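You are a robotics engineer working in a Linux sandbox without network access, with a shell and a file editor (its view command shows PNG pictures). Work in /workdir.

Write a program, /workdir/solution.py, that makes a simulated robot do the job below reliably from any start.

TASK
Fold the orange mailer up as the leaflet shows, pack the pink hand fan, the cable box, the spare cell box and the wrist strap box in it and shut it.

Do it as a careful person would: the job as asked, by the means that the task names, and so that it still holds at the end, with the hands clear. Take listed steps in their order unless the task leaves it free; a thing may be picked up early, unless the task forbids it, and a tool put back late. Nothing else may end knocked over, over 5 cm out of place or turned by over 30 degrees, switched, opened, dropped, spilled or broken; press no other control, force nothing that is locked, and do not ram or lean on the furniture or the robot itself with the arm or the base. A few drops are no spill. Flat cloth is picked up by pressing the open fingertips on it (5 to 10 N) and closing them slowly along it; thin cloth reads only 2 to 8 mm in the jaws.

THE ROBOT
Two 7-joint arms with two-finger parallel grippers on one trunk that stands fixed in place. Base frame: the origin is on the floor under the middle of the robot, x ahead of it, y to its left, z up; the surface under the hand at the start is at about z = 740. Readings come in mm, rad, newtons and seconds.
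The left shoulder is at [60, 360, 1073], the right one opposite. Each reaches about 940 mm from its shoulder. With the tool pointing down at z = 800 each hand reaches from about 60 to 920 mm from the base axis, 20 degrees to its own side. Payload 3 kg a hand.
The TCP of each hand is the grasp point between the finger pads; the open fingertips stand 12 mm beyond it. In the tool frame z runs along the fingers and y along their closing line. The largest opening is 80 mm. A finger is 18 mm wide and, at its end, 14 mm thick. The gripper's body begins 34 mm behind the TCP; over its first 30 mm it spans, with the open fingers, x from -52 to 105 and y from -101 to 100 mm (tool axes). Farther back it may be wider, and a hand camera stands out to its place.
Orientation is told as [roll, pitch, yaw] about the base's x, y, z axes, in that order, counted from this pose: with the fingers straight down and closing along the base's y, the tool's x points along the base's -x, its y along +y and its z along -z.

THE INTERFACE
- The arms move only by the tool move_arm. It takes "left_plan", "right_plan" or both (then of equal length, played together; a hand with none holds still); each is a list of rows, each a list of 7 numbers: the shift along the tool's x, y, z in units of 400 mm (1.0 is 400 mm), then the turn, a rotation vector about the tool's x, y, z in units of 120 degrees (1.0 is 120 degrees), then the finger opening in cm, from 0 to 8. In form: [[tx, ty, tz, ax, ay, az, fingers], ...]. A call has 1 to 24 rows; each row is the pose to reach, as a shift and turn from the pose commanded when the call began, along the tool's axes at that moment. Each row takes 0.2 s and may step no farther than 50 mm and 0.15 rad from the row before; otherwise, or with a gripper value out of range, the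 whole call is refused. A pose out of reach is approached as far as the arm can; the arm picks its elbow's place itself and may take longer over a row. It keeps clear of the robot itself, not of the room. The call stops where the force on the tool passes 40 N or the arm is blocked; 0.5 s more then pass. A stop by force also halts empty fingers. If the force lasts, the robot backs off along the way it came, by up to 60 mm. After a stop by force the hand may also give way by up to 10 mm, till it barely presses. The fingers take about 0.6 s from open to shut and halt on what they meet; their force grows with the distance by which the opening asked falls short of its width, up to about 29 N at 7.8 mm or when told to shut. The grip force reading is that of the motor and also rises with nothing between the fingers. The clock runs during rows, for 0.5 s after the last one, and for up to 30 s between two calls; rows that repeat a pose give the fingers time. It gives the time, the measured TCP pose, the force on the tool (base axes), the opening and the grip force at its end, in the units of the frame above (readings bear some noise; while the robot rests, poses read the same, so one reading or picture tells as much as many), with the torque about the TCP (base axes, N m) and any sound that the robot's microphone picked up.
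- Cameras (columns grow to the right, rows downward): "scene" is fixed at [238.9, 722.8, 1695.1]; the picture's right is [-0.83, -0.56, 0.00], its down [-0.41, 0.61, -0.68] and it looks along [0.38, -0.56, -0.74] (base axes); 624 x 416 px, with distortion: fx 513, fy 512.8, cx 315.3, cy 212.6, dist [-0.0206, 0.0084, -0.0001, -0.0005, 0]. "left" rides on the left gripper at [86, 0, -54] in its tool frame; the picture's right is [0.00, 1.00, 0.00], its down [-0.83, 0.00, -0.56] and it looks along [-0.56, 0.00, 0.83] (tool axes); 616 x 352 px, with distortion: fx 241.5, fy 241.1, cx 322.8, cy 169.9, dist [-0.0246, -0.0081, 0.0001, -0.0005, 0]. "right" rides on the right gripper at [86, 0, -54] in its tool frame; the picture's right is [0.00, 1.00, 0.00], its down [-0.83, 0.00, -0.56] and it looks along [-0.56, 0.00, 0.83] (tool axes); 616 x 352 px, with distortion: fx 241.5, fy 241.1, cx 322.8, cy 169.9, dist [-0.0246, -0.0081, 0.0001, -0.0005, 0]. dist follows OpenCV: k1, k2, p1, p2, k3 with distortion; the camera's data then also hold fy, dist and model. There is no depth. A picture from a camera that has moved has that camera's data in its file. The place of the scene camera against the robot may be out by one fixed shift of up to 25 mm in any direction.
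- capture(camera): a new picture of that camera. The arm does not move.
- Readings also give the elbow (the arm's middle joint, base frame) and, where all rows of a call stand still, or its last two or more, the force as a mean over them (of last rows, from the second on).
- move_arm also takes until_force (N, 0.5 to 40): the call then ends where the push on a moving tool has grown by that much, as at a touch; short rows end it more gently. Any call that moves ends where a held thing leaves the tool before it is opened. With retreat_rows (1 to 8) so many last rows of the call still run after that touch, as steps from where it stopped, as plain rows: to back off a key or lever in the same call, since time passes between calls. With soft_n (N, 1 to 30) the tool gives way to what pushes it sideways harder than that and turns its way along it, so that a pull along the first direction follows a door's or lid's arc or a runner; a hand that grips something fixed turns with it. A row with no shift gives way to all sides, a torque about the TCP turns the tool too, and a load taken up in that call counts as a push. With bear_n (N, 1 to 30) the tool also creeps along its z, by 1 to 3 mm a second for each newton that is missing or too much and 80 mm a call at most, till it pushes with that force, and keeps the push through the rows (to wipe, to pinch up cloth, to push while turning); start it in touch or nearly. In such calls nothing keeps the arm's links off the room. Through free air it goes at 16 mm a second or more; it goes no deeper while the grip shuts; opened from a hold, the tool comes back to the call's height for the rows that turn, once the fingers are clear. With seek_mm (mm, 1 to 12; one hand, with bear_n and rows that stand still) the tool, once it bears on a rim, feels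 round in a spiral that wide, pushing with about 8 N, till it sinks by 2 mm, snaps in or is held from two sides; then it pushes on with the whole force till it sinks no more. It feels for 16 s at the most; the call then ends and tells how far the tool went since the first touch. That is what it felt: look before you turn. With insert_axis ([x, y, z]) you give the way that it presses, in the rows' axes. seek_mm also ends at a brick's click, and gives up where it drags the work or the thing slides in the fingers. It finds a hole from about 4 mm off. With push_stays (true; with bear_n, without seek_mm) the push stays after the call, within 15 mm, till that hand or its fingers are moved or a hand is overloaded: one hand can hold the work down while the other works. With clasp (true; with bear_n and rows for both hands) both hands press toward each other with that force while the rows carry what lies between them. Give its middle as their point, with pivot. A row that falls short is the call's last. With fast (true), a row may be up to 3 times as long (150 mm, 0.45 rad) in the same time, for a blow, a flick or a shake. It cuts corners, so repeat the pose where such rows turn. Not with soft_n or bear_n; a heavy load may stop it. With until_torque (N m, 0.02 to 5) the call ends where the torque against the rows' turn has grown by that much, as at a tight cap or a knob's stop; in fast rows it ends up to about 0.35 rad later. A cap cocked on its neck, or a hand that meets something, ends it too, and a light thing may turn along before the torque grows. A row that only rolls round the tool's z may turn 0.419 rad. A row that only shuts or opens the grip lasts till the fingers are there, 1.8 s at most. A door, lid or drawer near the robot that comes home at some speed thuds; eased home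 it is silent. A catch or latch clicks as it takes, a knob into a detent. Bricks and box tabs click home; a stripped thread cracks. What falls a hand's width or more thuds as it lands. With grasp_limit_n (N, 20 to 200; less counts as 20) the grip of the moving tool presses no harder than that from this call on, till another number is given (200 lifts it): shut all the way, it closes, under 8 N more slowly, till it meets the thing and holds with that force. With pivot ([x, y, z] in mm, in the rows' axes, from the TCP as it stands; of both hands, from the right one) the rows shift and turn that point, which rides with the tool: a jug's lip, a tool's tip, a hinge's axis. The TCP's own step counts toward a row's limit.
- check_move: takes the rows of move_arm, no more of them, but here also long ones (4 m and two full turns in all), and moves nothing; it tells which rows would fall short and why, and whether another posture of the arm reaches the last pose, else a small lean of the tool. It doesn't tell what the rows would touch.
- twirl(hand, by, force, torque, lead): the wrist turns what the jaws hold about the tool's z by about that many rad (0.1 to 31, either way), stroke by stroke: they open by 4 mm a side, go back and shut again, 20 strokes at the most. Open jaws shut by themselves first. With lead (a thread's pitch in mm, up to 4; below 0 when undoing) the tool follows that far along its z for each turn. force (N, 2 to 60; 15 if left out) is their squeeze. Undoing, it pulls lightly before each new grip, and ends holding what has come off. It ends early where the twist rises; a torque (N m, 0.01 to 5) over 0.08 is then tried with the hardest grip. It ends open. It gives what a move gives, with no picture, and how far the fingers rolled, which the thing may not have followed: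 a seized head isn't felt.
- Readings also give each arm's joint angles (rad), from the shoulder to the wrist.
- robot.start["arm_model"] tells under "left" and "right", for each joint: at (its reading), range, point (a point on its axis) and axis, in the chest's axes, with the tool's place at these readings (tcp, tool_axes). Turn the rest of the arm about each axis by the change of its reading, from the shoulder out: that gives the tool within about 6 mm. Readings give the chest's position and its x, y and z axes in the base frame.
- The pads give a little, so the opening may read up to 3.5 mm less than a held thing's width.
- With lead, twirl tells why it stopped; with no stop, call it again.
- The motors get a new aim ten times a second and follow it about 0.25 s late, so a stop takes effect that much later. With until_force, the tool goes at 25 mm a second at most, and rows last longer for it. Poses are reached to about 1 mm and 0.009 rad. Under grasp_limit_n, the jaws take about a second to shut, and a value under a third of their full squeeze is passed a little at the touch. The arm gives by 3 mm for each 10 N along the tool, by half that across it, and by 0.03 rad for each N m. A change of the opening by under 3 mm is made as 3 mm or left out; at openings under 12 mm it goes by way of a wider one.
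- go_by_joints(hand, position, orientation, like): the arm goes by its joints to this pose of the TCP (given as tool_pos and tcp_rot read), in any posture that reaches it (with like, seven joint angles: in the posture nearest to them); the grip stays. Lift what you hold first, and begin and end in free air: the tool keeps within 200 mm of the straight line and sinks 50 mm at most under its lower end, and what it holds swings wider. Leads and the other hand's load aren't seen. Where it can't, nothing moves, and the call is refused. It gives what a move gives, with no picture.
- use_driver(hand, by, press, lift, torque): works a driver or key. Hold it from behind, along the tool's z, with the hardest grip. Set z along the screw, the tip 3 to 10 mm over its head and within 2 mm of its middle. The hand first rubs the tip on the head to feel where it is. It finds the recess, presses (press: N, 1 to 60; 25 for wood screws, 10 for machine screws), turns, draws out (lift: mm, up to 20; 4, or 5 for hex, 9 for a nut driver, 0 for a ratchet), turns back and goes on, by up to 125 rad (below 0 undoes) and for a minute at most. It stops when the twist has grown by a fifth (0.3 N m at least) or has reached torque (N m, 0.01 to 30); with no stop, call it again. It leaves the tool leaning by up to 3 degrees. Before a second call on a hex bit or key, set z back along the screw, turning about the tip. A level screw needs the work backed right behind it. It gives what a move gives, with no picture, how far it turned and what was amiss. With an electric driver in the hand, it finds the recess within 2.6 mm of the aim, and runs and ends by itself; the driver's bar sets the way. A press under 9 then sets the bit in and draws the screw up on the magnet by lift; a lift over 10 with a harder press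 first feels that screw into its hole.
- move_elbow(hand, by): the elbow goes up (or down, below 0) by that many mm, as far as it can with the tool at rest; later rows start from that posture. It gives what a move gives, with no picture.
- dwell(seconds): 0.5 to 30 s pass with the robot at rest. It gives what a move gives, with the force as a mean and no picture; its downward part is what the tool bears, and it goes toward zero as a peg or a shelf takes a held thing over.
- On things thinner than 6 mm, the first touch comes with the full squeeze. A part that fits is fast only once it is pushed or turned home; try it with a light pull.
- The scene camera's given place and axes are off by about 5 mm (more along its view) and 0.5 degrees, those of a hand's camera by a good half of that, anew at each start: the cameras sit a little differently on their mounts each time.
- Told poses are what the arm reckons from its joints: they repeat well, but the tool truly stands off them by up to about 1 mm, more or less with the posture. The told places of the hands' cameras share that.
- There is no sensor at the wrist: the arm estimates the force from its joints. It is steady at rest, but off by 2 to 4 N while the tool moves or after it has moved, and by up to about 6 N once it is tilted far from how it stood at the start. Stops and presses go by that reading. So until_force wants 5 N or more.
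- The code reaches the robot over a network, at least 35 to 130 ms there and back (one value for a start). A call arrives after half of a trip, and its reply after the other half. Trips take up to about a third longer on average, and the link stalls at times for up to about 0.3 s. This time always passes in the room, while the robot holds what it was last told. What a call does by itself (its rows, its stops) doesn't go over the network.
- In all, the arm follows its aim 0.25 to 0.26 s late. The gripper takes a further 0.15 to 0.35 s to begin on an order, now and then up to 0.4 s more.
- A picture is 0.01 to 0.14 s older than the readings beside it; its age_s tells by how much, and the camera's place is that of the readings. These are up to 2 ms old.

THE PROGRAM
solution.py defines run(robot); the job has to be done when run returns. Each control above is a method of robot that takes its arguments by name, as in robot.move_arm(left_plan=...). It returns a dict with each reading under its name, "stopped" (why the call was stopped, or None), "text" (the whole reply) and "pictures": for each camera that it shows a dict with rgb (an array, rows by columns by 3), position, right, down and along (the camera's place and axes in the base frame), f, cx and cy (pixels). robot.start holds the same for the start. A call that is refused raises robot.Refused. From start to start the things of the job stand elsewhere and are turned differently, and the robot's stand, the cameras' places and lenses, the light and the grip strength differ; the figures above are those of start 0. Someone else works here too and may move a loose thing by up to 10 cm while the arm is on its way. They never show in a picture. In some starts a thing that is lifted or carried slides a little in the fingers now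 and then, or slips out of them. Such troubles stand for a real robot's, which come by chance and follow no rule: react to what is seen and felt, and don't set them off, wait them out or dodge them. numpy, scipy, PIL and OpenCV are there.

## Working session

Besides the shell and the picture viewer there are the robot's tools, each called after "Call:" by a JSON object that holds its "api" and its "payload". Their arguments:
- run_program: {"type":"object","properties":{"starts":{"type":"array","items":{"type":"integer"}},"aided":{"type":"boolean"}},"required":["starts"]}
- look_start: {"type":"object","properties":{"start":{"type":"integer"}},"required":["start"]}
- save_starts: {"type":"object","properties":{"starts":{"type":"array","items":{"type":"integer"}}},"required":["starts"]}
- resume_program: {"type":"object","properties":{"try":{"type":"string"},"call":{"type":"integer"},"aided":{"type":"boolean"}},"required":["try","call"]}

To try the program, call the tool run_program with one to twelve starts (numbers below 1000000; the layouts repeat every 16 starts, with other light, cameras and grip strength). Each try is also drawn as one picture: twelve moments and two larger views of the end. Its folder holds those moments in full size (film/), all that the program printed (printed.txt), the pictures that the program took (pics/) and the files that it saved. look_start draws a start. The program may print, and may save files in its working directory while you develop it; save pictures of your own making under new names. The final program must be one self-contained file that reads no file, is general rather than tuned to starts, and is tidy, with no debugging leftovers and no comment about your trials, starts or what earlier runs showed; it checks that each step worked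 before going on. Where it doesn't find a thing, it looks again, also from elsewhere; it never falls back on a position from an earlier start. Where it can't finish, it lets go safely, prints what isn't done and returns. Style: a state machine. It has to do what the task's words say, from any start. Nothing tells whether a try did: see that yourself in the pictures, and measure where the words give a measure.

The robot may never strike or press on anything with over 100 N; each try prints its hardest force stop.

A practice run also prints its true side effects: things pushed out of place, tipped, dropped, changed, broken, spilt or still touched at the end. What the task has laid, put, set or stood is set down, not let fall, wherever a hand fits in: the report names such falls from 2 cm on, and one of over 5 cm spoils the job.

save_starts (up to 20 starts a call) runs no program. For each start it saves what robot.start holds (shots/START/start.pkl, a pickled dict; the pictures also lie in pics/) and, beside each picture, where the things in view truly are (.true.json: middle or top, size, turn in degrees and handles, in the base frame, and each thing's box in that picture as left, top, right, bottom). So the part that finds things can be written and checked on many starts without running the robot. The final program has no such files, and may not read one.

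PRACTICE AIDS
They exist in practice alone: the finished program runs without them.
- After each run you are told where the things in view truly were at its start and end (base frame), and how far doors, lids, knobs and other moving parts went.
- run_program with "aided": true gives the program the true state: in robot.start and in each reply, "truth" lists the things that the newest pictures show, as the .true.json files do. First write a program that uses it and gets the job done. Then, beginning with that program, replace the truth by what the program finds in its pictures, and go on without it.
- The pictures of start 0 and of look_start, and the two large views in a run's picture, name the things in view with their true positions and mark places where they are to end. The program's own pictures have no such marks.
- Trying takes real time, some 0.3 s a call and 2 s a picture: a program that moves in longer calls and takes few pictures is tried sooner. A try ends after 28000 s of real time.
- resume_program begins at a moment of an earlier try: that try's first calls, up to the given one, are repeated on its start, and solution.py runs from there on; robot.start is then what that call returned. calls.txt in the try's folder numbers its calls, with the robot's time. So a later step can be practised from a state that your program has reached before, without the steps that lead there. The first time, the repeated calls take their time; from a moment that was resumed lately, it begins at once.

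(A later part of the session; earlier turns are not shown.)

```bash
cd /workdir/dev; cat sight.py scene.py
```

```text
import cv2
from scipy import ndimage
from model import *
# ---------------------------------------------------------------- seeing

ANGLE_SPREAD = 20.0                          # how far a crease may be off its guess, degrees


def hull(pixels):
    return cv2.convexHull(pixels.astype(np.float32), returnPoints=False).ravel()


def sample(image, pixels, outside=0.0, order=1):
    return ndimage.map_coordinates(image, [pixels[..., 1], pixels[..., 0]], order=order, cval=outside)


class View:
    """An undistorted picture of a hand camera, with the hand's own parts masked."""

    def __init__(self, picture, tool, mount):
        self.focal, self.centre = vec(picture["f"], picture["fy"]), vec(picture["cx"], picture["cy"])
        lens = np.vstack([np.column_stack([np.diag(self.focal), self.centre]), UP])
        rgb = cv2.undistort(np.ascontiguousarray(picture["rgb"]), lens, np.array(picture["dist"]))
        self.rgb = cv2.GaussianBlur(rgb.astype(np.float32), (0, 0), 0.7)
        self.position = np.array(picture["position"], float)
        self.axes = np.column_stack([picture[name] for name in ("right", "down", "along")])
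        self.mount, self.tints = mount, {}
        half = tool.gap / 2
        finger = vec((half - 5, 17), (half + 20, 17), (half + 36, -34), (half - 12, -34))
        parts = [slab(finger * (s, 1), -14, 14)[:, [2, 0, 1]] for s in SIDES]
        parts.append(slab(rectangle(-25, 25, -150, 150), -50, -30))
        self.seen = 1 - self.draw([part @ tool.R.T + tool.p for part in parts])

    def project(self, points):
        local = ((points - self.position) @ self.axes - self.mount[:3]) @ cv2.Rodrigues(np.radians(self.mount[3:]))[0]
        return local[..., :2] / np.maximum(local[..., 2:], 10) * self.focal + self.centre

    def on_plane(self, pixel, height):
        ray = self.axes @ np.r_[(pixel - self.centre) / self.focal, 1]
        return self.position + ray * (TABLE_Z + height - self.position[2]) / min(ray[2], -1e-3)

    def draw(self, solids):
        image = np.zeros(self.rgb.shape[:2], np.float32)
        for pixels in map(self.project, solids):
            cv2.fillConvexPoly(image, np.round(pixels[hull(pixels)] * 8).astype(np.int32), 1.0, shift=3)
        return image

    def ignore(self, things):
        self.seen = self.seen * (1 - self.draw([solid for thing in things for solid in thing.solids()]))
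        return self

    def centred(self, thing, spot):
        """The thing, shifted so that the middle of its outline is seen at the spot."""
        rows, columns = np.nonzero(self.draw(thing.solids()) * self.seen)
        if not len(rows):
            return thing
        return thing.moved(spot - self.on_plane(vec(columns.mean(), rows.mean()), spot[2] - TABLE_Z))

    def shows(self, thing):
        return sample(self.seen, self.project(np.vstack(thing.solids()))).min() > 0.5

    def tint(self, colour):
        """About 1 where a pixel has that colour and 0 on the grey table."""
        if colour not in self.tints:
            r, g, b = cv2.split(self.rgb)
            if colour == "pale":
                least = self.rgb.min(2)
                value = (least / (cv2.medianBlur(least.astype(np.uint8), 151) + 1.0) - 1) / 0.8 * (b > 0.85 * g)
            elif colour == "white":
                value = self.tint("pale") * (self.rgb.min(2) > 0.8 * self.rgb.max(2))
            else:
                more, less, grey, full, gate = {"orange": (r, g, -0.03, 0.29, b < 0.97 * g),
                                                "pink": (r, g, -0.04, 0.18, b > 0.92 * g),
                                                "blue": (b, r, 0.05, 0.27, b > g),
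                                                "green": (g, r, 0.03, 0.23, g > b)}[colour]
                value = ((more - less) / (more + less + 40) - grey) / (full - grey) * gate
            self.tints[colour] = np.clip(value, 0, 1).astype(np.float32)
        return self.tints[colour]

    def strength(self, colour):
        """Like tint, but print and gloss count as part of the goods."""
        return self.tint(colour) if colour in ("orange", "white") else np.maximum(self.tint(colour), self.tint("pale"))

    def overlap(self, thing, margin=5):
        """Pixels where the thing is expected and its colour is seen, and where either is."""
        expected = self.draw(thing.solids())
        found = (self.strength(thing["colour"]) > 0.5) * cv2.dilate(expected, np.ones((2 * margin + 1,) * 2))
        return vec((expected * found * self.seen).sum(), (np.maximum(expected, found) * self.seen).sum())

    def match_outline(self, thing, search):
        """Pair points on the thing's expected outline with the edges of its colour nearby.
        Returns a function from the thing's corners to the weighted misses in pixels."""
        solids = thing.solids()
        corners = np.vstack(solids)
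        ends, start = [], 0
        for pixels in map(self.project, solids):
            ring = hull(pixels)
            for i, j in zip(ring, np.roll(ring, -1)):
                count = min(int(np.linalg.norm(pixels[j] - pixels[i]) / 4), 40)
                ends += [(start + i, start + j, (k + 0.5) / count) for k in range(count)]
            start += len(pixels)
        i, j, t = np.array(ends).reshape(-1, 3).T
        i, j, t = i.astype(int), j.astype(int), t[:, None]
        along = self.project(corners[j]) - self.project(corners[i])
        outward = along[:, ::-1] * (1, -1) / np.linalg.norm(along, axis=1, keepdims=True)
        expected = self.project(corners[i] * (1 - t) + corners[j] * t)
        steps = np.arange(-search - 1, search + 2)
        lines = expected[:, None] + steps[:, None] * outward[:, None]
        level = sample(self.strength(thing["colour"]), lines) - 0.5
        falls = (level[:, :-1] > 0) & (level[:, 1:] <= 0)
        offsets = np.where(falls, steps[:-1] + level[:, :-1] / np.maximum(-np.diff(level), 1e-6), np.inf)
        offset = offsets[np.arange(len(i)), np.abs(offsets).argmin(1)]
        use = (np.isfinite(offset) & (sample(self.seen, lines).min(1) > 0.9)
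               & (sample(self.draw(solids), expected + 3 * outward) < 0.1))
        # Upright faces are often too dark to tell, so edges on the table count less.
        weight = np.where(np.minimum(corners[i, 2], corners[j, 2]) > TABLE_Z + 1, 1.0, 0.4)
        i, j, t, outward, weight = i[use], j[use], t[use], outward[use], weight[use]
        edge = expected[use] + offset[use, None] * outward
        return lambda c: weight * ((self.project(c[i] * (1 - t) + c[j] * t) - edge) * outward).sum(1)


def agreement(views, thing, margin=5):
    both, either = sum(view.overlap(thing, margin) for view in views)
    return both / max(either, 1)


def fit(views, thing, names=PLACE, mounts=(), searches=(12, 8, 5, 3, 3)):
    """Refine the named figures of a thing, and the given camera mounts, from its outline."""
    spread = np.r_[np.full(len(names), ANGLE_SPREAD), np.tile([3, 3, 3, 0.4, 0.4, 0.4], len(mounts))]
    guess = np.r_[[thing[name] for name in names], np.zeros(6 * len(mounts))]

    def adopt(values):
        for mount, part in zip(mounts, values[len(names):].reshape(-1, 6)):
            mount[:] = part
        return thing.but(zip(names, values))

    def misses(values):
        corners = np.vstack(adopt(values).solids())
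        return np.concatenate([match(corners) for match in matches])

    values = guess.copy()
    for search in searches:
        matches = [view.match_outline(adopt(values), search) for view in views]
        miss = misses(values)
        slope = np.column_stack([misses(values + step) - miss for step in 0.01 * np.eye(len(values))]) / 0.01
        change = np.zeros(len(values))
        for _ in range(4):
            weighted = slope.T / (1 + ((miss + slope @ change) / (search / 4)) ** 2)
            change = np.linalg.solve(weighted @ slope + np.diag(spread ** -2),
                                     (guess - values) / spread ** 2 - weighted @ miss)
        values += change
    return adopt(values)


def search_place(views, mailer, radius, spin):
    """The place near the mailer's last one at which most of it falls on orange pixels."""
    points = np.array([0.85 * c + 0.15 * corners.mean(0) for corners in mailer.shape() for c in corners[len(corners) // 2:]])
    steps = np.arange(-radius, radius + 1, 14.0)
    shifts = np.stack(np.meshgrid(steps, steps, [0.0]), -1).reshape(-1, 1, 3)
    images = [cv2.blur(view.strength("orange") - 0.5, (7, 7)) * view.seen for view in views]
    found = []
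    for yaw in mailer["yaw"] + np.arange(-spin, spin + 1, 5.0):
        placed = mailer.but({"yaw": yaw}).frame().point(points) + shifts
        score = sum(sample(image, view.project(placed), order=0).sum(1) for view, image in zip(views, images))
        dx, dy, _ = shifts[score.argmax(), 0]
        found.append(mailer.but(zip(PLACE, (mailer["x"] + dx, mailer["y"] + dy, yaw))))
    return max(found, key=lambda candidate: agreement(views, candidate, 30))


def find_good(views, good, plausible, whole=True, least=0.65):
    """The best match for one of the goods, in any posture, at a plausible spot; else None."""
    found = []
    size = np.ptp(np.vstack(good.postures()[0].shape()), axis=0)
    for view in views:
        blobs = (view.tint(good["colour"]) * view.seen > 0.5).astype(np.uint8)
        blobs = cv2.morphologyEx(blobs, cv2.MORPH_OPEN, np.ones((3, 3)))
        _, _, stats, middles = cv2.connectedComponentsWithStats(cv2.morphologyEx(blobs, cv2.MORPH_CLOSE, np.ones((5, 5))))
        for area, middle in zip(stats[1:, cv2.CC_STAT_AREA], middles[1:]):
            spot = view.on_plane(middle, size[2] / 2)
            scale = view.focal[0] / ((spot - view.position) @ view.axes[:, 2])
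            if not (0.2 < area / (size[0] * size[1] * scale ** 2) < 3.5 and plausible(spot)):
                continue
            for rank, posture in enumerate(good.postures()):
                turned = [view.centred(posture.but(zip(PLACE, (*spot[:2], yaw))), spot) for yaw in range(0, good.period, 20)]
                best = fit([view], max(turned, key=lambda t: view.overlap(t, 0)[0]), searches=(int(25 * scale) + 3, 6, 3))
                best = fit(views, best, searches=(4, 3))
                scores = sorted((agreement([v], best, round(8 * scale)) for v in views if v.shows(best) or not whole),
                                reverse=True)
                if scores and scores[0] > least:
                    found.append((sum(scores[:2]) * (0.96 if rank else 1), best))
    return max(found, key=lambda pair: pair[0], default=(0, None))[1]


class Ground:
    """A map of the table: its front edge and the distance to the nearest foreign thing."""

    CELL, CORNER, SHAPE = 5.0, vec(150, -750), (200, 300)

    def __init__(self, views, things):
        cells = np.stack(np.indices(self.SHAPE), -1) * self.CELL + self.CORNER
        points = np.dstack([cells, np.full(self.SHAPE, TABLE_Z)])
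        middle = np.abs(cells - (570, -50)).max(2, where=[True, False], initial=0) < 150
        bare, other = np.zeros((2, *self.SHAPE), bool)
        for view in views:
            hidden = cv2.dilate(view.draw([solid for thing in things for solid in thing.solids()]), np.ones((9, 9)))
            pixels = view.project(points)
            seen = sample(view.seen * (1 - hidden), pixels) > 0.9
            r, g, b = (np.log(sample(cv2.blur(c, (3, 3)), pixels) + 5) for c in cv2.split(view.rgb))
            shade = np.dstack([r - g, b - g, g])
            off = shade - np.median(shade[seen & middle & (np.abs(cells[..., 1]) < 480)], 0)
            grey = np.linalg.norm(off / (0.1, 0.07, 0.55), axis=2) < 1
            bare |= seen & grey
            other |= seen & ~grey
        bare = ndimage.binary_opening(bare, iterations=2)
        parts, _ = ndimage.label(bare)
        bare = np.isin(parts, parts[middle & bare])
        first = bare.argmax(0)
        sighted = bare.any(0) & other[first - 2, np.arange(self.SHAPE[1])]
        self.edge = self.CORNER[0] + self.CELL * np.median(first[sighted])
        past_edge = cells[..., 0] > self.edge + 20
        self.span = cells[0, (bare & past_edge & (cells[..., 0] < self.edge + 400)).sum(0) > 8, 1][[0, -1]]
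        on_table = past_edge & (cells[..., 1] > self.span[0] + 15) & (cells[..., 1] < self.span[1] - 15)
        taken = ndimage.binary_opening(other & ~bare & on_table, iterations=2)
        taken = np.maximum.accumulate(taken, 0)          # what is behind a thing is not known
        rim = cells[taken & ~ndimage.binary_erosion(taken, border_value=1)][::2]
        self.obstacles = np.column_stack([rim, np.full(len(rim), TABLE_Z + 150)])
        self.distance = ndimage.distance_transform_edt(~taken) * self.CELL

    def is_free(self, points, room):
        """Whether all points lie on the table with that much room around them."""
        x, y, _ = points.T
        return (x.min() > self.edge + room and self.span[0] + room / 2 < y.min() and y.max() < self.span[1] - room / 2
                and sample(self.distance, ((points[:, :2] - self.CORNER) / self.CELL)[:, ::-1], order=0).min() > room)


def refit_mailer(views, mailer, expected):
    """The mailer's place and crease angles; those named in expected may have changed by any amount."""
    mailer = fit(views, mailer.but(expected), searches=(12, 8))
    for name, likely in expected.items():
        mailer = max((mailer.but({name: angle}) for angle in (likely, *range(0, 121, 12))),
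                     key=lambda m: agreement(views, m, 30) - abs(m[name] - likely) / 30000)
    return fit(views, mailer, (*PLACE, *(name for name in PANELS if mailer[name])), searches=(8, 5, 3, 3))
from itertools import cycle
from sight import *
from fold import *


class Scene:
    """What the robot knows of the table, and the looks that keep it true."""

    def __init__(self, arms):
        self.arms = arms
        self.mounts = {hand: np.zeros(6) for hand in HANDS}
        self.middle = Frame(500, 0, -90)
        self.viewpoints = cycle([(0, 0), (110, 0), (50, 70), (170, 40)])
        self.mailer = self.ground = None
        self.goods, self.packed, self.latched = {}, {}, set()

    def view(self, hand):
        return View(self.arms.robot.capture(camera=hand)["pictures"][hand], self.arms.pose(hand), self.mounts[hand])

    def both_sides(self, spot, fingers, camera):
        return {frame.worker: frame.pose(spot, fingers, camera, 80) for frame in map(self.middle.on, SIDES)}

    def rest_poses(self):
        """High on either side of the mailer, the cameras on it."""
        return self.both_sides((300, 20, 260), leaning(-OUT, 15), OUT)

    def views_from(self, poses):
        self.arms.together({hand: [pose, pose] for hand, pose in poses.items()})
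        self.arms.true_aims()
        return [self.view(hand) for hand in poses]

    def wide_views(self):
        """Pictures of the whole table, taken from other places each time."""
        x, y = next(self.viewpoints)
        return (self.views_from(self.both_sides((230 + x, y - 100, 330), -UP, -REAR)) + self.views_from(self.rest_poses())
                + self.views_from(self.both_sides((250 + x, y + 60, 330), -UP, REAR)))

    def survey(self):
        """Find the flat blank, true the cameras on it, and find the goods and the free table."""
        views = self.wide_views()
        blank = Mailer(dict.fromkeys(PANELS, 0.0), colour="orange", x=self.middle.x + 40, y=self.middle.y, yaw=0)
        blank = fit(views, search_place(views[:2], blank, 294, 180))
        blank = fit(views, blank, mounts=list(self.mounts.values()), searches=(6, 4, 3, 3))
        if agreement(views, blank) < 0.9:
            raise StepFailed("no flat mailer is in sight")
        self.find_goods(views, GOODS)
        self.ground = Ground(views[:2] + views[4:], [blank, *self.goods.values()])
        self.mailer = blank

    def find_goods(self, views, names):
        for name in names:
            found = find_good(views, GOODS[name], lambda p: 200 < p[0] < 920 and abs(p[1]) < 700)
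            if found:
                self.goods[name] = found

    def track(self, expected):
        """Look at the mailer from rest; expected holds the likely angles of the creases just worked on."""
        self.middle = Frame(np.clip(self.mailer["x"], 470, 580), np.clip(self.mailer["y"], -110, 60), -90)
        views = [view.ignore(self.packed.values()) for view in self.views_from(self.rest_poses())]
        fits = [refit_mailer(views, self.mailer, expected)]
        if agreement(views, fits[0], 30) < 0.92:
            fits.append(refit_mailer(views, search_place(views, self.mailer.but(expected), 126, 40), expected))
        self.mailer = max(fits, key=lambda mailer: agreement(views, mailer, 30))
        self.latched = {side for side in self.latched if self.mailer["outer", side] > 78}
        self.mailer.update({(name, side): 90 for name in SIDE_WALL for side in self.latched})

    def confirm(self, hand):
        """Make sure, just before touching it, that the mailer is still where it was."""
        views = [self.view(hand).ignore(self.packed.values())]
        shift = fit(views, self.mailer).frame().origin - self.mailer.frame().origin
        if np.linalg.norm(shift) > 9 or agreement(views, self.mailer, 30) < 0.75:
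            raise StepFailed("the mailer has been moved")
```

```bash
cd /workdir/dev; cat fold.py
```

```text
from model import *
# ---------------------------------------------------------------- folding
# Poses are given in the mailer's frame, mirrored so that X points to the working hand.
# Card springs back by almost half, so each crease is bent well past square and held.

OUT, REAR = vec(1, 0, 0), vec(0, 1, 0)
WALL, RIM = 76.5, 78.2                       # heights of the front and the side walls
DOUBLE_WALL = 9.4


def leaning(toward, degrees):
    """A finger direction, tipped from straight down."""
    return toward * sind(degrees) - UP * cosd(degrees)


def upright(frame, p, camera=-REAR, gap=80):
    return frame.pose(p, -UP, camera, gap)


def pin_pose(frame, spot, toward, gap):
    """Fingertips on the flat blank, the hand leaning away from the work."""
    return frame.pose((*spot, CARD + 9 * sind(21)), leaning(toward, 21), -toward, gap)


class Rake:
    """Both fingers side by side, swinging a panel about its crease with their flanks."""

    GAP = 50

    def __init__(self, frame, crease, inward, length):
        self.frame, self.crease, self.inward, self.length = frame, vec(*crease, 0), inward, length

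    def pose(self, u, z, lean=0.0, skew=0.0, roll=0.0):
        """The leading edge of the tips lies u inside the crease and z over the table."""
        Q = turn(UP, skew) @ turn(self.inward, -roll) @ turn(np.cross(self.inward, UP), lean)
        ahead = Q @ self.inward
        return self.frame.pose(self.crease + self.inward * u + UP * z - 9 * ahead, Q @ -UP, -ahead, self.GAP)

    def at(self, angle, lean, depth, push):
        """The pose that holds the panel at this angle, the tips depth mm past its free edge."""
        out, inner = vec(-cosd(angle), sind(angle)), vec(sind(angle), cosd(angle))
        edge = vec(0, CARD / 2) + out * self.length - inner * CARD / 2
        slope = min(lean, 90 - angle)
        return self.pose(*(edge + depth * vec(sind(slope), -cosd(slope)) + push * vec(cosd(lean), sind(lean))), lean)

    def hover(self, z):
        return self.pose(-self.length - 10, z)

    def walk_under(self, arms, push, lean):
        """Get the fingertips lower than the cut edge of a flat panel: one finger lifts the
        edge a little by friction, the other steps in beside it. Returns the shift felt."""
        hand, inward, u = self.frame.worker, self.frame.direction(self.inward), -self.length
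        skew, roll = np.degrees(vec(4.0, 7.0) / (self.GAP + 28))
        arms.go(hand, self.pose(u - 10, 6, 0, skew), step=20)
        idle = arms.force(hand)
        arms.go(hand, [self.pose(u - 10, z, 0, skew) for z in (2, -2)], step=1.2)
        over_table = (arms.force(hand) - idle)[2] > 1.5
        z = floor = arms.pose(hand).p[2] - TABLE_Z - TIP + 0.4 if over_table else 0.6
        arms.go(hand, [self.pose(u - 10, z, 0, skew), self.pose(u - 1, z, 0, skew)], step=2.5)
        u -= 1
        for _ in range(7):
            lack = push + (arms.force(hand) - idle) @ inward
            z -= arms.pose(hand).p[2] - TABLE_Z - TIP - floor
            if lack < 1.0:
                break
            u += min(3.0, lack / 2.2)
            arms.go(hand, self.pose(u, z, 0, skew), step=1.5)
        else:
            raise StepFailed("the fingers found no edge to push on")
        felt = (arms.pose(hand).p - self.pose(-self.length - 1.3, 0).p) @ inward
        arms.go(hand, [self.pose(u, z + 3.5, 0, skew, roll), self.pose(u + 2, z + 3.5, 0, 0, roll),
                       self.pose(u + 0.5, z + 3.5, 0, -skew, roll), self.pose(u + 3, z + 7.5, 0.85 * lean, -skew),
                       self.pose(u + 4, z + 7.5, lean)], step=2)
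        if (idle - arms.force(hand)) @ inward < 0.4 * push:
            raise StepFailed("the edge slipped off the fingers")
        return inward * felt + UP * floor


class Flap:
    """An end panel of the flat blank: it is raked upright and then serves as a handle."""

    def __init__(self, name, crease, length, inset, overbend, seconds, enough):
        self.name, self.crease, self.length, self.inset = name, crease, length, inset
        self.overbend, self.seconds, self.enough = overbend, seconds, enough
        self.inward = -np.sign(crease) * REAR

    def rake(self, frame):
        return Rake(frame, (12, self.crease), self.inward, self.length)

    def raked(self, frame, angle, slack=0.0):
        return self.rake(frame).at(angle, np.interp(angle, [10, 40, 95, 148], [8, 16, 19, 30]),
                                   np.interp(angle, [10, 45, 80], [5, 6, 13]), np.interp(angle, [10, 30], [5, 3]) - slack)

    def pinned(self, frame):
        return pin_pose(frame, (-12, self.crease + self.inward[1] * self.inset), -self.inward, 80)

    def handle(self, frame, camera, angle=93, gap=0):
        rising = UP * sind(angle) - self.inward * cosd(angle)
        return frame.pose(vec(25, self.crease, CARD / 2) + (self.length - 41) * rising, -rising, camera * OUT, gap)

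    def fold(self, scene, frame):
        arms, worker, helper = scene.arms, frame.worker, frame.helper
        rake, pin, angle = self.rake(frame), self.pinned(frame), scene.mailer[self.name]
        start = rake.hover(0) if angle < 10 else self.raked(frame, angle, slack=20)
        arms.together({helper: [pin.at_height(130), pin.at_height(45)], worker: [start.at_height(130), start.moved(40 * UP)]})
        scene.confirm(worker)
        arms.press(helper, pin, 11)
        if angle < 10:
            felt = rake.walk_under(arms, push=12, lean=8)
        else:
            felt = np.zeros(3)
            arms.go(worker, start, step=10)
        angles = [a for a in (*sweep(10, 45, 4), *sweep(45, self.overbend, 7)) if a > angle]
        arms.go(worker, [self.raked(frame, a).moved(felt) for a in angles], step=10)
        arms.wait(self.seconds)
        arms.go(worker, [self.raked(frame, a).moved(felt) for a in sweep(self.overbend, 52, 9)])
        arms.rise(130)


FLAPS = (Flap("front", crease=-69, length=75.6, inset=115, overbend=148, seconds=12, enough=76),
         Flap("tuck", crease=278.7, length=68.6, inset=87, overbend=122, seconds=3, enough=52))


def slide(scene, flap, camera, frames):
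    """Draw the mailer over the table by a raised flap."""
    arms, hand = scene.arms, frames[0].worker
    grip = flap.handle(frames[0], camera, max(scene.mailer[flap.name], 82), 70)
    arms.go(hand, [grip.at_height(170), grip.at_height(105)])
    scene.confirm(hand)
    arms.go(hand, grip, step=10)
    arms.jaws(hand, 0)
    if not 1.5 < arms.gap(hand) < 6:
        raise StepFailed("the flap is not in the jaws")
    arms.go(hand, [flap.handle(frame, camera) for frame in frames], step=12, swing=0.06)
    scene.mailer.update(x=frames[-1].x, y=frames[-1].y, yaw=frames[-1].yaw)
    arms.release(hand, 70)
    arms.go(hand, arms.aim[hand].at_height(170), step=25)


def tuck_grip(frame, angle, tuck, gap=0):
    """The hold on the tuck with back wall and lid at one angle; tuck counts from the table."""
    rising = vec(0, cosd(tuck), sind(tuck))
    return frame.pose(vec(-15, 69 + 209.4 * cosd(angle), CARD / 2 + 209.4 * sind(angle)) + 27 * rising, -rising, OUT, gap)


def fold_back_wall(scene, frame):
    """Lift back wall and lid by the tuck, then push them over from behind."""
    arms, worker, helper = scene.arms, frame.worker, frame.helper

    def behind(radius, angle, gap, lean):
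        spot = vec(45, 69, CARD / 2) + turn(OUT, angle) @ vec(0, radius, -CARD / 2)
        return frame.pose(spot, leaning(-REAR, lean), OUT, gap, across=14 + gap / 2)

    def at_root(angle):
        return behind(66, angle, 80, np.interp(angle, [125, 150], [16, 8]))

    pin = pin_pose(frame, (-181, 0), OUT, 60)
    arms.go(helper, [pin.moved(frame.direction((-70, 0, 90))), pin.at_height(40)])
    scene.confirm(worker)
    arms.press(helper, pin, 9)
    angle = scene.mailer["back"]
    if angle < 35:
        grip = tuck_grip(frame, angle, 97, 80)
        arms.go(worker, grip.moved(75 * UP))
        arms.go(worker, grip, step=10)
        arms.jaws(worker, 0)
        if not 1.5 < arms.gap(worker) < 6:
            raise StepFailed("the tuck is not in the jaws")
        arms.go(worker, [tuck_grip(frame, a, np.interp(a, [0, 60, 128], [97, 120, 86])) for a in sweep(angle, 128, 5)])
        arms.wait(3)
        arms.go(worker, [tuck_grip(frame, a, np.interp(a, [68, 100, 128], [70, 98, 86])) for a in sweep(128, 68, 5)])
        arms.release(worker, 50)
        scene.mailer.update(back=62, tuck=2)
        angle = 62
        arms.go(worker, upright(frame, (0, 203, 263), OUT, 50))
    arms.go(worker, [behind(305, angle - 4.5, 0, 0), behind(270, angle - 7, 0, 0)])
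    arms.go(worker, [behind(np.interp(a, [60, 110], [258, 250]), a, np.interp(a, [70, 120], [0, 80]),
                            np.interp(a, [60, 125], [0, 16])) for a in sweep(angle - 7, 125, 6)])
    arms.go(worker, [behind(r, 125, 80, 16) for r in sweep(250, 66, 20)] + [at_root(a) for a in sweep(125, 151, 3)])
    arms.wait(12)
    arms.go(worker, [at_root(a) for a in sweep(151, 125, 5)] + [behind(r, 125, 80, 16) for r in sweep(66, 250, 25)]
            + [behind(250, a, 80, np.interp(a, [90, 125], [0, 16])) for a in sweep(125, 78, 6)])
    arms.together({worker: [arms.aim[worker].moved(60 * UP), upright(frame, (250, 60, 300), OUT)],
                   helper: [pin.moved(frame.direction((-20, 0, 30))), pin.moved(frame.direction((-90, 0, 110)))]})


def clamp_pose(frame, lift, gap):
    """The helper's hold on the front wall: in the jaws, its top edge under the palm."""
    return frame.pose((-84.5, -69, WALL - 43 + lift), leaning(OUT, 7), -OUT, gap)


def take_clamp(scene, frame):
    arms, helper = scene.arms, frame.helper
    arms.go(helper, [upright(frame, (-240, -75, 170), -OUT, 50), clamp_pose(frame, 70, 50)])
    scene.confirm(frame.worker)
    arms.go(helper, clamp_pose(frame, 12, 50), step=12)
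    arms.jaws(helper, 14)
    arms.go(helper, clamp_pose(frame, 1, 14), step=3)
    arms.jaws(helper, 0)
    if not 1.5 < arms.gap(helper) < 6:
        raise StepFailed("the front wall is not in the jaws")
    arms.bear_down(helper, clamp_pose(frame, 0, 0), 9)


def drop_clamp(arms, frame):
    arms.jaws(frame.helper, 30)
    arms.go(frame.helper, clamp_pose(frame, 6, 30))
    arms.release(frame.helper)
    arms.go(frame.helper, [clamp_pose(frame, 70, 30), upright(frame, (-240, -75, 170), -OUT, 30)])


def ear_pose(frame, end, angle, slack=0.0):
    """The inner face of one finger on an ear; end is 1 for the back ear and -1 for the front."""
    def along(a):
        return vec(cosd(a), -end * sind(a), 0)

    heading = np.clip(angle, 0 if end > 0 else 35, 90)
    lean = np.interp(angle, [0, 20, 45], [27, 22, 10]) if end > 0 else 0
    gap = np.interp(angle, [0, 40, 90], [80, 80, 20] if end > 0 else [48, 36, 20])
    radius = np.interp(angle, [0, 35, 90, 125], [47 if end > 0 else 54, 47, 46, 53])
    Q = turn(REAR, np.interp(angle, [80, 120], [0, 10]))
    spot = vec(110, end * 71, 42) + radius * along(angle) + (CARD / 2 + slack) * along(angle - 90) + 9 * along(heading)
    return frame.pose(spot - gap / 2 * Q @ along(heading - 90), Q @ leaning(-along(heading), lean), end * along(heading), gap)


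def fold_ears(scene, frame):
    """Turn the two ears of one side in, the back one first."""
    arms, worker = scene.arms, frame.worker
    take_clamp(scene, frame)
    for end, slack, approach in ((1, 20, [(40, 0, 60), (40, 0, 0)]), (-1, 26, [(0, 0, 45)])):
        start = ear_pose(frame, end, 0, slack)
        arms.go(worker, [start.moved(frame.direction(shift)) for shift in approach] + [start], step=25)
        arms.go(worker, [ear_pose(frame, end, a) for a in sweep(-5, 138, 8)])
        arms.wait(5)
        arms.go(worker, [ear_pose(frame, end, a) for a in sweep(138, 70, 10)] + [ear_pose(frame, end, 70).moved(45 * UP)])
    arms.go(worker, upright(frame, (240, -60, 130), gap=30))
    drop_clamp(arms, frame)


def fold_side(scene, frame):
    """Raise a side wall, roll it over the ears and press its tabs home. Tells whether they clicked."""
    arms, worker = scene.arms, frame.worker
    rake = Rake(frame, (113.2, 0), -OUT, 155)

    def raked(angle):
        return rake.at(angle, np.interp(angle, [4, 15, 30], [10, 24, 30]), np.interp(angle, [4, 20], [5, 16]), 4)

    def hand(x, z, gap, roll=0.0, pitch=5.0):
        """The inner corner of the outer fingertip lies at x, z."""
        Q = turn(OUT, pitch) @ turn(REAR, roll)
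        return frame.pose(vec(x, 0, z) - Q @ OUT * gap / 2, Q @ -UP, Q @ -REAR, gap)

    def raising(angle):
        return hand(113.2 + 151 * cosd(angle) - np.interp(angle, [20, 80], [5, 2]), 151 * sind(angle) - 20.5,
                    np.interp(angle, [30, 70], [80, 45]), np.interp(angle, [20, 80], [14, 10]), np.interp(angle, [20, 80], [0, 5]))

    def on_inner_wall(bend, distance):
        rim = vec(113.2 - 6.6 * sind(bend / 2), 76.7 + 6.6 * cosd(bend / 2))
        return rim + distance * vec(-sind(bend), cosd(bend)) + CARD / 2 * vec(cosd(bend), sind(bend))

    def astride(inner_x, z, outer_x, roll):
        gap = (outer_x - inner_x) / cosd(roll)
        return hand(outer_x, z - gap * sind(roll), gap, roll)

    def rolling(bend):
        distance = min(np.interp(bend, [80, 130], [52, 62]), 41 / max(sind(bend - 90), 0.1))
        return astride(*on_inner_wall(bend, distance), np.interp(bend, [78, 95, 110], [134, 130, 115.5]),
                       np.interp(bend, [100, 135], [10, 0]))

    take_clamp(scene, frame)
    clamp = arms.aim[frame.helper]
    angle, curl = scene.mailer["outer", frame.side], sum(scene.mailer[name, frame.side] for name in ("rim", "inner"))
    if angle < 15:
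        arms.go(worker, rake.hover(40))
        felt = rake.walk_under(arms, push=6, lean=10)
        arms.go(worker, [raked(a).moved(felt) for a in (*sweep(4, 24, 2.5), *sweep(24, 58, 5))])
        arms.wait(2)
        arms.go(worker, [raked(a).moved(felt) for a in sweep(58, 15, 8)] + [rake.pose(-175, 40), rake.pose(-175, 100)])
    if curl < 60:
        arms.go(worker, [hand(285, 100, 80, 14, 0), hand(285, 35, 80, 14, 0)])
        arms.go(worker, [raising(a) for a in sweep(20, 95, 5)])
        arms.go(worker, [hand(*on_inner_wall(bend, 44), 34, 10) for bend in sweep(15, 88, 7)])
        x, z = on_inner_wall(88, 44)
        arms.go(worker, hand(x, z, 0, 10))
        arms.go(worker, [astride(x + 3 + t * (54 - x), z + 16, x + 3 + t * (131 - x), 10) for t in np.linspace(0, 1, 7)])
        arms.go(worker, [rolling(bend) for bend in sweep(76, 112, 4)])
    else:
        arms.go(worker, [hand(215, 130, 80, 40), hand(200, 48, 80, 40)], step=25)
        arms.go(worker, [hand(114.7 + 64 * cosd(a), max(48, 64 * sind(a)), 80, 40) for a in sweep(30, 90, 6)], step=8)
    arms.go(worker, [rolling(bend) for bend in (*sweep(108, 136, 4), *sweep(136, 156, 2.5))], step=8)
    arms.go(worker, hand(115, 36, 18), step=3)
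    clicks, pressed = arms.clicks, hand(114.7, 25.5, DOUBLE_WALL)
    for pinch in (6, 5, 4, 7, 4, 3):
        try:
            arms.go(worker, [hand(114.7, 36.5, pinch)] * 5, step=2)
            arms.jaws(worker, DOUBLE_WALL)
            arms.go(worker, pressed, step=1.5)
            # Rocking lets the pinched wall slide between the pads.
            arms.go(worker, [pressed.turned(REAR, a) for a in (2.5, -2.5, 2.5, -2.5, 0)], swing=0.03)
        except StepFailed:                   # both hands still hold on, so nothing has shifted
            arms.go(frame.helper, clamp, step=2)
        if arms.clicks > clicks:
            break
    arms.go(worker, hand(114.7, 40, 7.5).opened(36), step=5)
    arms.release(worker, 36)
    arms.go(worker, [arms.aim[worker].moved(70 * UP), upright(frame, (280, -30, 150), gap=36)])
    drop_clamp(arms, frame)
    return arms.clicks > clicks


def fold_wing(scene, frame):
    """Poke a wing of the upright lid forward while the helper's palm holds the box down."""
    arms, worker, helper = scene.arms, frame.worker, frame.helper

    def poking(angle, slack=0.0):
        x = 102.3 + 48 * cosd(angle) + CARD / 2 * sind(angle)
        y = 69 - 48 * sind(angle) + CARD / 2 * cosd(angle) + slack + np.interp(angle, [80, 100], [14, 0])
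        gap = max(0, 73 - y)
        return frame.pose((x, y + gap / 2, 157), leaning(-OUT, 78), -UP, gap)

    out, aside = frame.direction(OUT), upright(frame, (280, 0, 170), OUT, 0)
    way = [upright(frame, p) for p in ((-290, -50, 130), (-2, -87, WALL + 29), (-2, -84, WALL - 31))]
    arms.together({helper: way[:2], worker: [aside, poking(0, 18).moved(50 * out)]})
    scene.confirm(helper)
    arms.together({helper: way[2], worker: poking(0, 18)}, step=15)
    arms.press(helper, upright(frame, (-2, -81, WALL - 46)), 10)
    arms.go(worker, [poking(a) for a in sweep(-5, 146, 6)])
    arms.wait(10)
    arms.go(worker, [poking(a) for a in sweep(146, 100, 10)] + [poking(100).moved(100 * out)])
    arms.together({worker: aside, helper: way[1::-1]})


def shut_lid(scene, frame):
    """Crease the tuck, lower the lid, steer the tuck in behind the front wall and press the lid home."""
    arms, worker, helper = scene.arms, frame.worker, frame.helper

    def ray(slope):
        return vec(0, -cosd(slope), sind(slope))

    def ridge(slope):
        return vec(-25, 69, WALL) + 134.7 * ray(slope)

    def fork(tuck, gap, radius=27):
        return frame.pose(ridge(slope) + radius * ray(slope - tuck), -ray(slope - tuck), OUT, gap)

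    def lowering(slope):
        spot = ridge(slope) - np.interp(slope, [30, 80], [21, 12]) * ray(slope) + CARD / 2 * ray(slope + 90)
        return frame.pose(spot, leaning(-REAR, np.interp(slope, [30, 80], [30, 8])), OUT, 0, across=14)

    def astride(slope, tuck, gap=None):
        """One fingertip on the lid and the other on the tuck."""
        on_lid = ridge(slope) - 35 * ray(slope) + CARD / 2 * ray(slope + 90)
        span = ridge(slope) + 44 * ray(slope - tuck) + CARD / 2 * ray(slope - tuck + 90) - on_lid
        gap = gap or np.linalg.norm(span)
        return frame.pose(on_lid, np.cross(OUT, span), OUT, gap, across=-gap / 2)

    slope, tuck = 90 - scene.mailer["lid"], scene.mailer["tuck"]
    hold = frame.pose((-109, -5, RIM + 8.8), leaning(OUT, 78), UP, 80)
    way = [upright(frame, (-300, -20, 200)), upright(frame, (-280, 0, 170), OUT), hold.moved(frame.direction((-60, 0, 40)))]
    arms.go(helper, way)
    scene.confirm(worker)
    arms.go(helper, [hold.moved(frame.direction((-20, 0, 15))), hold.moved(12 * UP)], step=15)
    arms.press(helper, hold, 10)
    if slope > 70:
        arms.go(worker, [upright(frame, (260, 60, 315), OUT), fork(tuck, 80, 95)])
        arms.go(worker, fork(tuck, 80), step=15)
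        arms.jaws(worker, 5)
        arms.go(worker, [fork(a, 5) for a in sweep(tuck, 100, 5)])
        arms.wait(8)
        arms.go(worker, [fork(a, 5) for a in sweep(100, 58, 7)])
        arms.jaws(worker, 30)
        arms.go(worker, [fork(58, 30, 90), fork(20, 30, 90)])
    arms.go(worker, [lowering(slope + 10).moved(40 * UP), lowering(slope + 10)])
    arms.go(worker, [lowering(a) for a in sweep(slope + 10, 30, 4)])
    arms.jaws(worker, 78)
    arms.go(worker, [astride(30, 0, 78), astride(35, 40)], step=12)
    arms.go(worker, [astride(35, a) for a in sweep(40, 112, 4.5)])
    arms.go(worker, [astride(a, 112) for a in sweep(35, 25, 1.5)])
    arms.go(worker, [astride(24, a) for a in sweep(112, 50, 8)])
    arms.go(worker, [astride(a, 2 * a, 70) for a in sweep(24, 1, 1.5)])
    arms.go(worker, arms.aim[worker].moved(-9 * UP), step=1.5)
    arms.wait(12)
    arms.go(worker, arms.aim[worker].moved(30 * UP), step=5)
    arms.together({worker: arms.aim[worker].moved(80 * UP), helper: way[::-1]})
```

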